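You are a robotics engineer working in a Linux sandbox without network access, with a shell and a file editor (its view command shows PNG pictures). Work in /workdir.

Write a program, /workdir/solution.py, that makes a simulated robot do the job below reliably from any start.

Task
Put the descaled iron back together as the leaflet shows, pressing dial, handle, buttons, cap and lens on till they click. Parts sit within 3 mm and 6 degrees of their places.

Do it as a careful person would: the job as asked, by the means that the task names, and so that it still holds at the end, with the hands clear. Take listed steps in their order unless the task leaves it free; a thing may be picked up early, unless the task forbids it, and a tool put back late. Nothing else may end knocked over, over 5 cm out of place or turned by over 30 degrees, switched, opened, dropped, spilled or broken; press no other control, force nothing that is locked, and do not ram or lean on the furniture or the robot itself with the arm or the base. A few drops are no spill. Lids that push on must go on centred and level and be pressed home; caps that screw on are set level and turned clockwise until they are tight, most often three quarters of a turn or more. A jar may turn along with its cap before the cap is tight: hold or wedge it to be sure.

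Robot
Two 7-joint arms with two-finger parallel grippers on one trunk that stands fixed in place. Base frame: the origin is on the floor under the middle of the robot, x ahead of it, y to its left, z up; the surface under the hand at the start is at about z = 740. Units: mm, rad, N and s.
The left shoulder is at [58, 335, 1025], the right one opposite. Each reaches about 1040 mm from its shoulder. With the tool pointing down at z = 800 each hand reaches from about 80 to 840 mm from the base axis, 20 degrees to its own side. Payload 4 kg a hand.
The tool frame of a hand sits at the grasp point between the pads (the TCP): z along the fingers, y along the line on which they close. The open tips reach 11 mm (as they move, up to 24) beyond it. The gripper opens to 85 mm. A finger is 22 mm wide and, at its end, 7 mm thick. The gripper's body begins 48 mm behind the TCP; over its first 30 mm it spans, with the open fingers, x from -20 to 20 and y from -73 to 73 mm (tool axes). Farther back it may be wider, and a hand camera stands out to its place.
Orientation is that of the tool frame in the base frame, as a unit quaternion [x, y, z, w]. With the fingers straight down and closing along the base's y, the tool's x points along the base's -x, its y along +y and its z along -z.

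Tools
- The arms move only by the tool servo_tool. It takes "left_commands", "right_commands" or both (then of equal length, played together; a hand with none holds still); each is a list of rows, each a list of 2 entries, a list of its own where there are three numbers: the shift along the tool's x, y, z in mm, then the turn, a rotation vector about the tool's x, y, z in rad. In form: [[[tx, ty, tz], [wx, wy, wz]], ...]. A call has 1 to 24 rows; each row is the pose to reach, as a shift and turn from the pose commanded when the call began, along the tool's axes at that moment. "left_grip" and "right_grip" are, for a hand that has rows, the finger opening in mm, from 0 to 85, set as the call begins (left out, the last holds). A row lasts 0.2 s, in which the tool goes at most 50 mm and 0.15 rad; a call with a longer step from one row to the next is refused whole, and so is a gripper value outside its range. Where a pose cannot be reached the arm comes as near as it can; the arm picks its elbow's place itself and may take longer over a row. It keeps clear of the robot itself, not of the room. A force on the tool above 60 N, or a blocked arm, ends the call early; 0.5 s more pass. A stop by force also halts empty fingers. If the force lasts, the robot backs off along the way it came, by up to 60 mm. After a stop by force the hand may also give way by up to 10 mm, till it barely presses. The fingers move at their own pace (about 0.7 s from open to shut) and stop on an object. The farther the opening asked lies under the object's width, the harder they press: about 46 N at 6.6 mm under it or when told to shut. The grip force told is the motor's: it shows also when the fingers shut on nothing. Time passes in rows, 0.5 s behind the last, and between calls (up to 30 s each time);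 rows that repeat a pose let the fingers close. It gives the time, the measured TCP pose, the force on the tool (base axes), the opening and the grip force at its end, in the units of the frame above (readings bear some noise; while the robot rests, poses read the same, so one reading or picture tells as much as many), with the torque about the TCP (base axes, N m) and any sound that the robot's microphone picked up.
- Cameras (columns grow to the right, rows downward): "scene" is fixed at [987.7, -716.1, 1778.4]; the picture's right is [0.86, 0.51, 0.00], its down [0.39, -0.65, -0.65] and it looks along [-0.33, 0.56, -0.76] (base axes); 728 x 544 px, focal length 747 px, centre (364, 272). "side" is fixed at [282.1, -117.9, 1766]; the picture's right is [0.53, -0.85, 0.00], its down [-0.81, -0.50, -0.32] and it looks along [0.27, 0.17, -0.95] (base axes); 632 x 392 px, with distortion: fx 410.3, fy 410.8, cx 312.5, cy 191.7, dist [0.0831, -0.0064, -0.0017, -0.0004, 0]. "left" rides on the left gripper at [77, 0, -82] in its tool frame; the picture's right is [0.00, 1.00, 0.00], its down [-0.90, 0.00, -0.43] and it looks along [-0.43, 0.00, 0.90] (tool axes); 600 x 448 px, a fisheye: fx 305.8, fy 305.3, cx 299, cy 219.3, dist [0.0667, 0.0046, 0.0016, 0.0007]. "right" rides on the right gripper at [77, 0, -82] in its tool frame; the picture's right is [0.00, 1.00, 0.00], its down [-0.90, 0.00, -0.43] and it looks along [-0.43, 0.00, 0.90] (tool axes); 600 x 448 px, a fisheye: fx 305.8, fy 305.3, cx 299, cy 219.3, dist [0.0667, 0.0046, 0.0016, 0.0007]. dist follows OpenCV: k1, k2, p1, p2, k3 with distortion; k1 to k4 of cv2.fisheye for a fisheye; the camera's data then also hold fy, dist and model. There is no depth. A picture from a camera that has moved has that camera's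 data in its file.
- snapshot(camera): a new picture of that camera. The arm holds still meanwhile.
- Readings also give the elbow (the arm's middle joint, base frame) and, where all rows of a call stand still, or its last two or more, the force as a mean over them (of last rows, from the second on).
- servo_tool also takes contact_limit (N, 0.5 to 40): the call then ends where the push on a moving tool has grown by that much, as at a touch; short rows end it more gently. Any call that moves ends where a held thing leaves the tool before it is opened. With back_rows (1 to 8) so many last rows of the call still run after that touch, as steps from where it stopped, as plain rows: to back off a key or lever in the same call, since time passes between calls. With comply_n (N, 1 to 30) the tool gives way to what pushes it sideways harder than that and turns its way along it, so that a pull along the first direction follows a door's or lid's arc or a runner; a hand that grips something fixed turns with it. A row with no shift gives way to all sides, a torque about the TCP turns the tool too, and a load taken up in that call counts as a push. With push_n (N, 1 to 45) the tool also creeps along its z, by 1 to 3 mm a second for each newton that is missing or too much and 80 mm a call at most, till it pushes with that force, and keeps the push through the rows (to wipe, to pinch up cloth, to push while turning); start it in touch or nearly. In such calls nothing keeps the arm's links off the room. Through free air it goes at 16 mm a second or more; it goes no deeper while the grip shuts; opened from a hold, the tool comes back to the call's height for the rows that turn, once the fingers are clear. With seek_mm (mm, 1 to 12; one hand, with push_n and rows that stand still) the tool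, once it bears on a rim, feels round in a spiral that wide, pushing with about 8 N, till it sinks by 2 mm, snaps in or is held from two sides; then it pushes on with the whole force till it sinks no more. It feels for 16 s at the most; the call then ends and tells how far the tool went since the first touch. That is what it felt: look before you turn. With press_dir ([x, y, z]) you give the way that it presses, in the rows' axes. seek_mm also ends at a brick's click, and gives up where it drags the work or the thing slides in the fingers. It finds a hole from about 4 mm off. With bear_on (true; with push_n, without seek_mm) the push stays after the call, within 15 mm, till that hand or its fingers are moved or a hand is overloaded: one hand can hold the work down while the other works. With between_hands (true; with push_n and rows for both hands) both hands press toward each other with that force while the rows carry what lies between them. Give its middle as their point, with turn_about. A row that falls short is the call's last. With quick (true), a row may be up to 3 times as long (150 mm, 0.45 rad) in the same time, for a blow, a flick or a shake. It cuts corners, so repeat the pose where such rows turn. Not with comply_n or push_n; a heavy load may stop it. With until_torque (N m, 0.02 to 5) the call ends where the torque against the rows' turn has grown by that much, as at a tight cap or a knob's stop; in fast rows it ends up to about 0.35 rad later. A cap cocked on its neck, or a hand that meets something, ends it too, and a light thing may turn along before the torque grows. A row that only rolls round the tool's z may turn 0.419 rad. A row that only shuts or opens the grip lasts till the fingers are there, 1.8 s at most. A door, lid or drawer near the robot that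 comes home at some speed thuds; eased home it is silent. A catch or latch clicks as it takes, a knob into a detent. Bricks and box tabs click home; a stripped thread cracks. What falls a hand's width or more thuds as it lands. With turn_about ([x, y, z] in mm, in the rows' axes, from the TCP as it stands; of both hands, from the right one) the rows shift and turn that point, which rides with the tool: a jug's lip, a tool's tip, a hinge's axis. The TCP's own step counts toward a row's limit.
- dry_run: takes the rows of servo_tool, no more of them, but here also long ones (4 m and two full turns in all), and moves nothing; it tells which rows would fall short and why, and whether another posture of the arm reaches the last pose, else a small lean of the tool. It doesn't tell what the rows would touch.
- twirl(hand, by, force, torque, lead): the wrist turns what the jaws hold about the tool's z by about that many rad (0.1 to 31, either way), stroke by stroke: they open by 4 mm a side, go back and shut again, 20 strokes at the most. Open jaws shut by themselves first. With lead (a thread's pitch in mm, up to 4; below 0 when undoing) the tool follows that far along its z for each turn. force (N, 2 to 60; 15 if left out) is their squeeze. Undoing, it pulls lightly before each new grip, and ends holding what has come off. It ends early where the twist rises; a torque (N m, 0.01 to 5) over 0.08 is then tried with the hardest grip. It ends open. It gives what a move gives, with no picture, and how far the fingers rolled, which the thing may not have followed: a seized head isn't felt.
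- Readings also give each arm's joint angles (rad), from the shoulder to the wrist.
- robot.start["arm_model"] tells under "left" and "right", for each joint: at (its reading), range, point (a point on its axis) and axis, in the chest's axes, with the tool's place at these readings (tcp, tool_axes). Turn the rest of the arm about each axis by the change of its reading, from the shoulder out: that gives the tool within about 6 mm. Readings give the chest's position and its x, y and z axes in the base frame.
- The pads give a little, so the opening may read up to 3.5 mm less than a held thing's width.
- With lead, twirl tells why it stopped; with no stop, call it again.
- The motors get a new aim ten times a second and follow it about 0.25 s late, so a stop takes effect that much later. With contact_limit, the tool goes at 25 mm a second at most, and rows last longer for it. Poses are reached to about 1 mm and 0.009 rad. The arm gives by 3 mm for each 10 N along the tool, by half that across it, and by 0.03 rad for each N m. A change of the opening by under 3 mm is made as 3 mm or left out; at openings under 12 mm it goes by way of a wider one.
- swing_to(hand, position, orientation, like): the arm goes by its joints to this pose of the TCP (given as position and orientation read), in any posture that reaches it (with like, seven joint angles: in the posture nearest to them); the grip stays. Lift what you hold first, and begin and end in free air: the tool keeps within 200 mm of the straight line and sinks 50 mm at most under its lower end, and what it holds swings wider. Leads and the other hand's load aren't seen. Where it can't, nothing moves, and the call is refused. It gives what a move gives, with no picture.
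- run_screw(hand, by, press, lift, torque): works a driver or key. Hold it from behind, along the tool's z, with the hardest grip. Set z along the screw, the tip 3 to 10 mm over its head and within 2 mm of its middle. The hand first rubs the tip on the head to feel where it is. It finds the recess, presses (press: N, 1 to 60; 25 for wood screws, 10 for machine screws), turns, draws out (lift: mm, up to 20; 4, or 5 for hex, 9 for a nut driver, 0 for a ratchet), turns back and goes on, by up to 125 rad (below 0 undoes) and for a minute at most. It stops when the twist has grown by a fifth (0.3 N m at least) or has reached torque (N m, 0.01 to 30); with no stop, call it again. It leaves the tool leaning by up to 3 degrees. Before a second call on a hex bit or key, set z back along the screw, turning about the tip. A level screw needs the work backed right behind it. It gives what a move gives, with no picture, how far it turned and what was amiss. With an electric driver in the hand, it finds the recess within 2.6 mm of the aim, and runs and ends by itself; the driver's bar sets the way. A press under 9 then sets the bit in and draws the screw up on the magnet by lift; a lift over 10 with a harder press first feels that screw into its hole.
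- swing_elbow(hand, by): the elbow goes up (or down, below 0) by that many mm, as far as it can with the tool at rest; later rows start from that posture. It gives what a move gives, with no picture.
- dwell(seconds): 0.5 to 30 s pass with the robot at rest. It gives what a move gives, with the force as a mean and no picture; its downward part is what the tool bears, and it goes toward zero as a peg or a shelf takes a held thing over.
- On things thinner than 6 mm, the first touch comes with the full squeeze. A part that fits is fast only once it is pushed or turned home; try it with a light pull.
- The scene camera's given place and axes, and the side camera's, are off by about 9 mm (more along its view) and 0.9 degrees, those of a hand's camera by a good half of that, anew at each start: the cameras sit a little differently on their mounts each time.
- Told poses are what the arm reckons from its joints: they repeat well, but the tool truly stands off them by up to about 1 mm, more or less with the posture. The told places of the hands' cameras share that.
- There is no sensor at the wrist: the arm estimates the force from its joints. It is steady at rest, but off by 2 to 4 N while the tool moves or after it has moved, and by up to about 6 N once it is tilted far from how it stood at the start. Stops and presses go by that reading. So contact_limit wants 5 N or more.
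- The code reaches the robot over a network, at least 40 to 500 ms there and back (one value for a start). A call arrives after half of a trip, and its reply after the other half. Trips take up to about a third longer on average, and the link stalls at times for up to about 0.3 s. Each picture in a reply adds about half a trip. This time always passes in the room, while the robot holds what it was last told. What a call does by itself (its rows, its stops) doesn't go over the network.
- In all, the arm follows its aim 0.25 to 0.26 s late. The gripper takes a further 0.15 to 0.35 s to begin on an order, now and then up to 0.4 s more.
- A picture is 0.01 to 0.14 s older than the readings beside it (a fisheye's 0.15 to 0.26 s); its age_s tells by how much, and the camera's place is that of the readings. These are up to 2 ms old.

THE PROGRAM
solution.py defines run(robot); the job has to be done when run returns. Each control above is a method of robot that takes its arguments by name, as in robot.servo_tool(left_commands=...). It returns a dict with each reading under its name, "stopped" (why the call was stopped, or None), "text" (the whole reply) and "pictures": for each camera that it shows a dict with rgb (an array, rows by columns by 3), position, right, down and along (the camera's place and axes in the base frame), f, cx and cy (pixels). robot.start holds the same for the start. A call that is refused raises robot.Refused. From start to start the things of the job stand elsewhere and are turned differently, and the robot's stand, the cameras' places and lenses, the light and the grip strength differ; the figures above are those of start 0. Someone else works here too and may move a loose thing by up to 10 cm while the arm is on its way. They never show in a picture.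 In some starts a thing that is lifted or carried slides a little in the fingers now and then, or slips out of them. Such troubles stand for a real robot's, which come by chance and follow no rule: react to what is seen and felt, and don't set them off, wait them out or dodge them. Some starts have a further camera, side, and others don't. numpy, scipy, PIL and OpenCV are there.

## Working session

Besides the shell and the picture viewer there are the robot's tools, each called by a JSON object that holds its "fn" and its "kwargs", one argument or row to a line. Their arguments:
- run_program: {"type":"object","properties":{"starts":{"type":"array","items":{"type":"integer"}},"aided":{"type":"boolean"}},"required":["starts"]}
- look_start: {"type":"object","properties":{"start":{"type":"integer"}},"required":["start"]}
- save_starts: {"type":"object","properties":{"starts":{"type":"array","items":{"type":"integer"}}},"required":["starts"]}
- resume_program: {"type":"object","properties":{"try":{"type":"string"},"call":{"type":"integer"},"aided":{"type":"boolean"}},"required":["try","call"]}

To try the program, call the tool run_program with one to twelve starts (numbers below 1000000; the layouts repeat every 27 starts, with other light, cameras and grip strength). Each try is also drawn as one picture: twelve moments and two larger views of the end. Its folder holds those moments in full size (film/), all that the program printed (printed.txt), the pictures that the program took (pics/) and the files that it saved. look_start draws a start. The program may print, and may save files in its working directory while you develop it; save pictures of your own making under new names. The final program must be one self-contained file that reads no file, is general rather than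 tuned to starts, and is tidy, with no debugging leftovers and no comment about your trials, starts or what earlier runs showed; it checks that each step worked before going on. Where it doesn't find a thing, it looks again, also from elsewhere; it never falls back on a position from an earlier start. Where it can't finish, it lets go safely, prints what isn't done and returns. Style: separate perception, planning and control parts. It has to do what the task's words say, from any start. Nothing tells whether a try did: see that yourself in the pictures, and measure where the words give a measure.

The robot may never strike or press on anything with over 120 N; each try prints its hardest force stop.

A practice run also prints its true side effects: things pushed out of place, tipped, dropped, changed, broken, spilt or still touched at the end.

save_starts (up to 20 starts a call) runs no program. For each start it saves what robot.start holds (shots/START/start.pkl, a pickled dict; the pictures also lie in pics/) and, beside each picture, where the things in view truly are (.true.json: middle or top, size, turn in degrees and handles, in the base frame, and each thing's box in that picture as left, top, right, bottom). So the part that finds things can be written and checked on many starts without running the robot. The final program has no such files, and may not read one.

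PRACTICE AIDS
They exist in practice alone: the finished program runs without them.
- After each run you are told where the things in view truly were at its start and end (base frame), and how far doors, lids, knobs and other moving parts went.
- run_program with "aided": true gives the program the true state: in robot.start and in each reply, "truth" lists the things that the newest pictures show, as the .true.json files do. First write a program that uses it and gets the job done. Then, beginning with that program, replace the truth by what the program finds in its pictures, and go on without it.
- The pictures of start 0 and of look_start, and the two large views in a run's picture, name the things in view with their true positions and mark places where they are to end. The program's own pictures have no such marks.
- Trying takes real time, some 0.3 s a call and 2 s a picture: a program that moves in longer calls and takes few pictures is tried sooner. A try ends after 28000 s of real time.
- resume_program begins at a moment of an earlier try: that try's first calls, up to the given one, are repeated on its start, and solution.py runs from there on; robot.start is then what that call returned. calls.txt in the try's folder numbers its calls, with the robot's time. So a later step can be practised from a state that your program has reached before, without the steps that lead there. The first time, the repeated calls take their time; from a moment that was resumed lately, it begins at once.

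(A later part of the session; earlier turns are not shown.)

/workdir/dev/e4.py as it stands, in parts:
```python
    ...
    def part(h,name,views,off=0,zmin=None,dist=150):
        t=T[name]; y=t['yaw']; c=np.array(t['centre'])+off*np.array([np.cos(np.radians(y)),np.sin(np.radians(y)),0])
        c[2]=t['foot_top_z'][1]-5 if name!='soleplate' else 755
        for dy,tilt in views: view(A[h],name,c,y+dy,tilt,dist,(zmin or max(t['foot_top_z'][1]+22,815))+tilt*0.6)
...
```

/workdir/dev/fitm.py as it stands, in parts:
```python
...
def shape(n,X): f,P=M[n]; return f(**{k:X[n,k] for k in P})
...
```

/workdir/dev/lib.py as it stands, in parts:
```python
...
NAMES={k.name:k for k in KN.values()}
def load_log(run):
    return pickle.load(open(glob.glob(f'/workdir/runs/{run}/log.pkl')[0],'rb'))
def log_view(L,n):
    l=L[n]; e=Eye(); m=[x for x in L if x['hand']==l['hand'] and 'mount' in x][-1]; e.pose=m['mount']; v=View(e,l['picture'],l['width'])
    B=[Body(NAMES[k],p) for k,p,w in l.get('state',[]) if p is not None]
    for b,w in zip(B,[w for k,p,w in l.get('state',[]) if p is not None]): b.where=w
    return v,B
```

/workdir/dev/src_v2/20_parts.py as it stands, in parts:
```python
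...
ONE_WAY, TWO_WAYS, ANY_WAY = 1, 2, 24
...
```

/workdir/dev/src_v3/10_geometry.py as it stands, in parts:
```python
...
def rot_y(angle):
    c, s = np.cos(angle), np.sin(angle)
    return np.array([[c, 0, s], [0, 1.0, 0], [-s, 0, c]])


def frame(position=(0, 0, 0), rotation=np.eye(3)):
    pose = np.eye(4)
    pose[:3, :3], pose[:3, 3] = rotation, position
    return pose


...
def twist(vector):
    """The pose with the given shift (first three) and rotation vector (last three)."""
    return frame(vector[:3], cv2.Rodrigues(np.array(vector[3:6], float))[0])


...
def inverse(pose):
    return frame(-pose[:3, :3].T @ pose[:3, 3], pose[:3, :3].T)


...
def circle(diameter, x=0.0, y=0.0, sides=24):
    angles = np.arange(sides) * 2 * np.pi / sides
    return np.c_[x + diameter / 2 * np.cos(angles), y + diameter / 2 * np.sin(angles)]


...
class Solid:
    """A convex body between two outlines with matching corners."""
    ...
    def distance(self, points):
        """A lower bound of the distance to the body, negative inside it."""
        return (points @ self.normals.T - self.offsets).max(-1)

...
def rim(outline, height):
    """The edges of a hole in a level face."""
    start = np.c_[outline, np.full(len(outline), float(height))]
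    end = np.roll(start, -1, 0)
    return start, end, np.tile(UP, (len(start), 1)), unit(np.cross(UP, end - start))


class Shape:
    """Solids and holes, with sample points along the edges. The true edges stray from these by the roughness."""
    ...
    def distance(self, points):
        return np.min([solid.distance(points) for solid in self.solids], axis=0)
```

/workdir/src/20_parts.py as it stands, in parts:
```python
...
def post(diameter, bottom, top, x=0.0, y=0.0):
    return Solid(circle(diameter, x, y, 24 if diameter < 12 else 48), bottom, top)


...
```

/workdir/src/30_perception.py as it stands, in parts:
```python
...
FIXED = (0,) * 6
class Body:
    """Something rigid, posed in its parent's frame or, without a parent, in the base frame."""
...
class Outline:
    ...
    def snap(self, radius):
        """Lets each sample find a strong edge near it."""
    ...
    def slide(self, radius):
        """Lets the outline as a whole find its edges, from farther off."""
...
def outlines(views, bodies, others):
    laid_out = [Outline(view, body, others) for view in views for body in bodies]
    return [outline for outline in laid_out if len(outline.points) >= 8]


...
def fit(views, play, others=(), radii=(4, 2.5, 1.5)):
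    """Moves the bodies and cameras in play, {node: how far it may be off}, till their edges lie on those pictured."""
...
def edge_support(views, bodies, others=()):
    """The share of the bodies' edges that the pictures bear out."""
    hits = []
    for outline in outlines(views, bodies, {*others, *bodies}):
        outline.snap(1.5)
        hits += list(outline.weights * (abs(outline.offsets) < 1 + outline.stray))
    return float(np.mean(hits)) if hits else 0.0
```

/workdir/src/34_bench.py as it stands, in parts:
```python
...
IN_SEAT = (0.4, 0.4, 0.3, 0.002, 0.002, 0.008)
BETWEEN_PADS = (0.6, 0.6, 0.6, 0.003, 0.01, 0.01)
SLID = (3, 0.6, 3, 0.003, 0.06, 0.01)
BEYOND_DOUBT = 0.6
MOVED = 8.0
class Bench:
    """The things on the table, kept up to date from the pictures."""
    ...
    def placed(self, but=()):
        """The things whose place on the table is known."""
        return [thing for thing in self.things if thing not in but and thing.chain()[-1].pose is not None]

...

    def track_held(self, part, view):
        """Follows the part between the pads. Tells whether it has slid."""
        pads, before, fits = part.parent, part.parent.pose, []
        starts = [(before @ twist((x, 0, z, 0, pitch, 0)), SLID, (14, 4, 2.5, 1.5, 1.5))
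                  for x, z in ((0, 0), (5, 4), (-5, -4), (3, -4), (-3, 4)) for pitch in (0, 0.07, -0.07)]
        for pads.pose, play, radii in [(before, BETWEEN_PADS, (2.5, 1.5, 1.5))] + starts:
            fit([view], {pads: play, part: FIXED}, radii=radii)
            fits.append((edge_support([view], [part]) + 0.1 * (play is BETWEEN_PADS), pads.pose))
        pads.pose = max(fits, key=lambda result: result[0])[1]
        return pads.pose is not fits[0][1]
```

View /workdir/v/b.png

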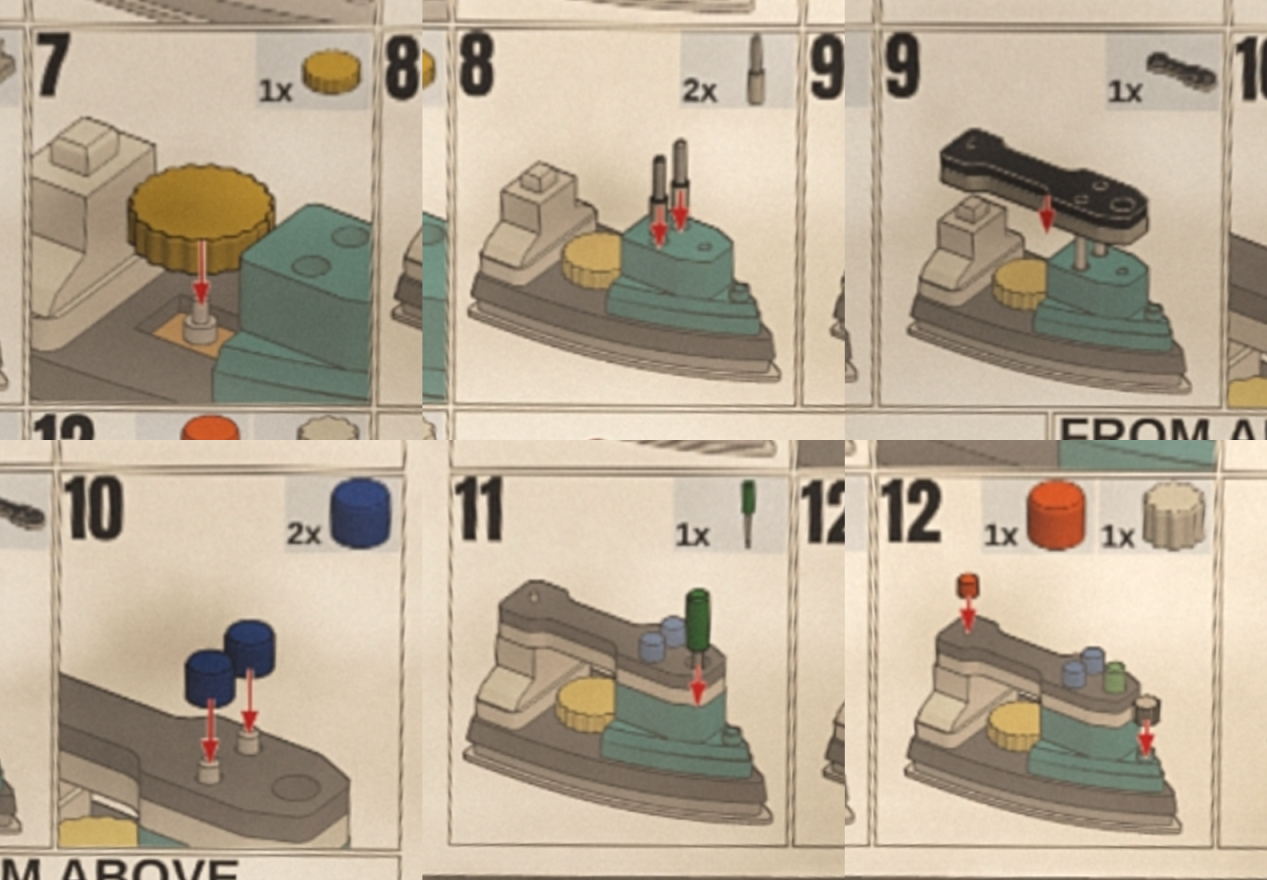

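```bash
cd /workdir
python3 - <<'EOF'
p='src/34_bench.py'; s=open(p).read()
i=s.index('    def track_held')
s=s[:i]+'''    def take_in_hand(self, part, eye, in_tool):
        """Hangs the part on the tool, by a frame at its foot whose z runs along the camera's line of sight."""
        sight = in_tool[:3, 3] - eye.pose[:3, 3]
        hold = frame(in_tool[:3, 3], rot_y(np.arctan2(sight[0], sight[2])))
        part.pose, part.parent = inverse(hold) @ in_tool, Body(None, hold, eye.parent)

    def track_held(self, part, view):
        """Follows the part between the pads, where it may slide. A picture doesn't tell a round part's distance."""
        hold, before, results = part.parent, part.parent.pose, []
        is_round, is_short = part.kind.turns == ANY_WAY, part.kind.shape.height < 35
        play = np.array(IN_HAND) * (1, 1, not is_round, 1, not (is_round and is_short), 1)
        starts = list(product((0, 4, -4), (0,) if is_round else (0, 4, -4), (0, 0.07, -0.07) if play[4] else (0,)))
        for across, along, pitch, radii in [(0, 0, 0, ())] + [(*start, (10, 4)) for start in starts]:
            hold.pose = before @ twist((across, 0, along, 0, pitch, 0))
            fit([view], {hold: play, part: FIXED}, self.placed(), (*radii, 2.5, 1.5, 1.5))
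            stayed = np.linalg.norm(hold.pose[:3, 3] - before[:3, 3]) < 1.2
            results.append((edge_support([view], [part], self.placed()) + 0.12 * stayed + 0.02 * (not radii), hold.pose))
        hold.pose = max(results, key=lambda result: result[0])[1]
'''
s=s.replace('''BETWEEN_PADS = (0.6, 0.6, 0.6, 0.003, 0.01, 0.01)
SLID = (3, 0.6, 3, 0.003, 0.06, 0.01)
''','''IN_HAND = (2, 0.6, 2, 0.004, 0.04, 0.008)
''')
open(p,'w').write(s)
EOF
cat > dev/hd3.py <<'EOF'
exec(open('/workdir/dev/lib.py').read())
import os
def cases(name):
    out=[]
    for r in os.environ.get('RUNS','012_start0 012_start1').split():
        L=load_log(r)
        for n,l in enumerate(L):
            if any(w=='held' and p is not None and k==name for k,p,w in l.get('state',[])) and not any(w=='held' for k,p,w in L[n-1].get('state',[])):
                v,B=log_view(L,n); b=[b for b in B if b.where=='held'][0]; intool=inverse(v.pose)@b.pose
                v1,B1=log_view(L,n-1); v0,_=log_view(L,n-2); t=min([x for x in B1 if x.kind.name==name],key=lambda x:np.linalg.norm(x.pose[:2,3]-b.pose[:2,3]))
                out.append(([v0,v1],t.pose,v,intool))
    return out
def resid(views,b):
    O=outlines(views,[b],[]); tot=0
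    for o in O: o.snap(2.5)
    w=np.concatenate([o.weights for o in O]); d=np.concatenate([o.offsets for o in O])
    return (w*np.exp(-d**2/2/0.7**2)).sum()/len(w)
def score(name,shape,C):
    k=NAMES[name]._replace(shape=shape); sc=[]
    for views,pose,v,intool in C:
        b=Body(k,pose); fit(views,{b:(3,3,0.3,0,0,0)},(),(3,2,1.5)); sc+=[resid(views[:1],b),resid(views[1:],b)]
        b=Body(k,None); Bench([]).take_in_hand(b,v.eye,intool); fit([v],{b.parent:(2,.6,0,0,0,0),b:FIXED},(),(3,2,1.5)); sc.append(resid([v],b))
    return np.mean(sc)
def fr(d0,d1,b,t): return Solid(circle(d0,sides=48),b,t,circle(d1,sides=48))
M={'button':(lambda d,h,b,d1:Shape([fr(d,d1,b,h)]),[17.9,14,0,17.9]),'lens':(lambda d,h,b,d1:Shape([fr(d,d1,b,h)]),[15.9,13,0,15.9]),
'seal':(lambda d,h,b,d1,r,hr:Shape([fr(d,d1,b,h)],[rim(circle(r),hr)]),[16,31,0,16,5.8,32]),
'pump':(lambda d,h,e,t,b:Shape([post(d,b,h),post(e,h,t)]),[12.6,29,7.6,61,0]),
'rod':(lambda d,h,e,f,t,b:Shape([post(d,b,h),fr(e,f,h,t)]),[7.1,48,14.6,16,98.5,0])}
if __name__=='__main__':
  for name in sys.argv[1:]:
    f,x=M[name]; x=np.array(x,float); C=cases(name); best=s0=score(name,f(*x),C)
    for step in (.8,.4,.4,.2):
        for i in range(len(x)):
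            for sg in (1,-1):
                while True:
                    y=x.copy(); y[i]+=sg*step; r=score(name,f(*y),C)
                    if r>best+.002: best,x=r,y
                    else: break
    print(name,len(C),x,'%.2f -> %.2f (now %.2f)'%(s0,best,score(name,NAMES[name].shape,C)),flush=True)
EOF
(python3 dev/hd3.py button lens seal > /tmp/a.txt 2>&1 &  python3 dev/hd3.py pump rod > /tmp/b.txt 2>&1; wait); cat /tmp/a.txt /tmp/b.txt
```

```text
button 3 [17.1 14.   0.  17.9] 0.72 -> 0.76 (now 0.69)
lens 1 [16.1 13.   0.  15.1] 0.70 -> 0.83 (now 0.67)
seal 2 [15.6 30.2  0.  16.   6.  32. ] 0.68 -> 0.74 (now 0.68)
pump 4 [12.6 29.8  7.2 61.   1.6] 0.63 -> 0.66 (now 0.60)
rod 1 [ 7.1 48.  15.4 16.  98.1  0. ] 0.68 -> 0.72 (now 0.66)
```

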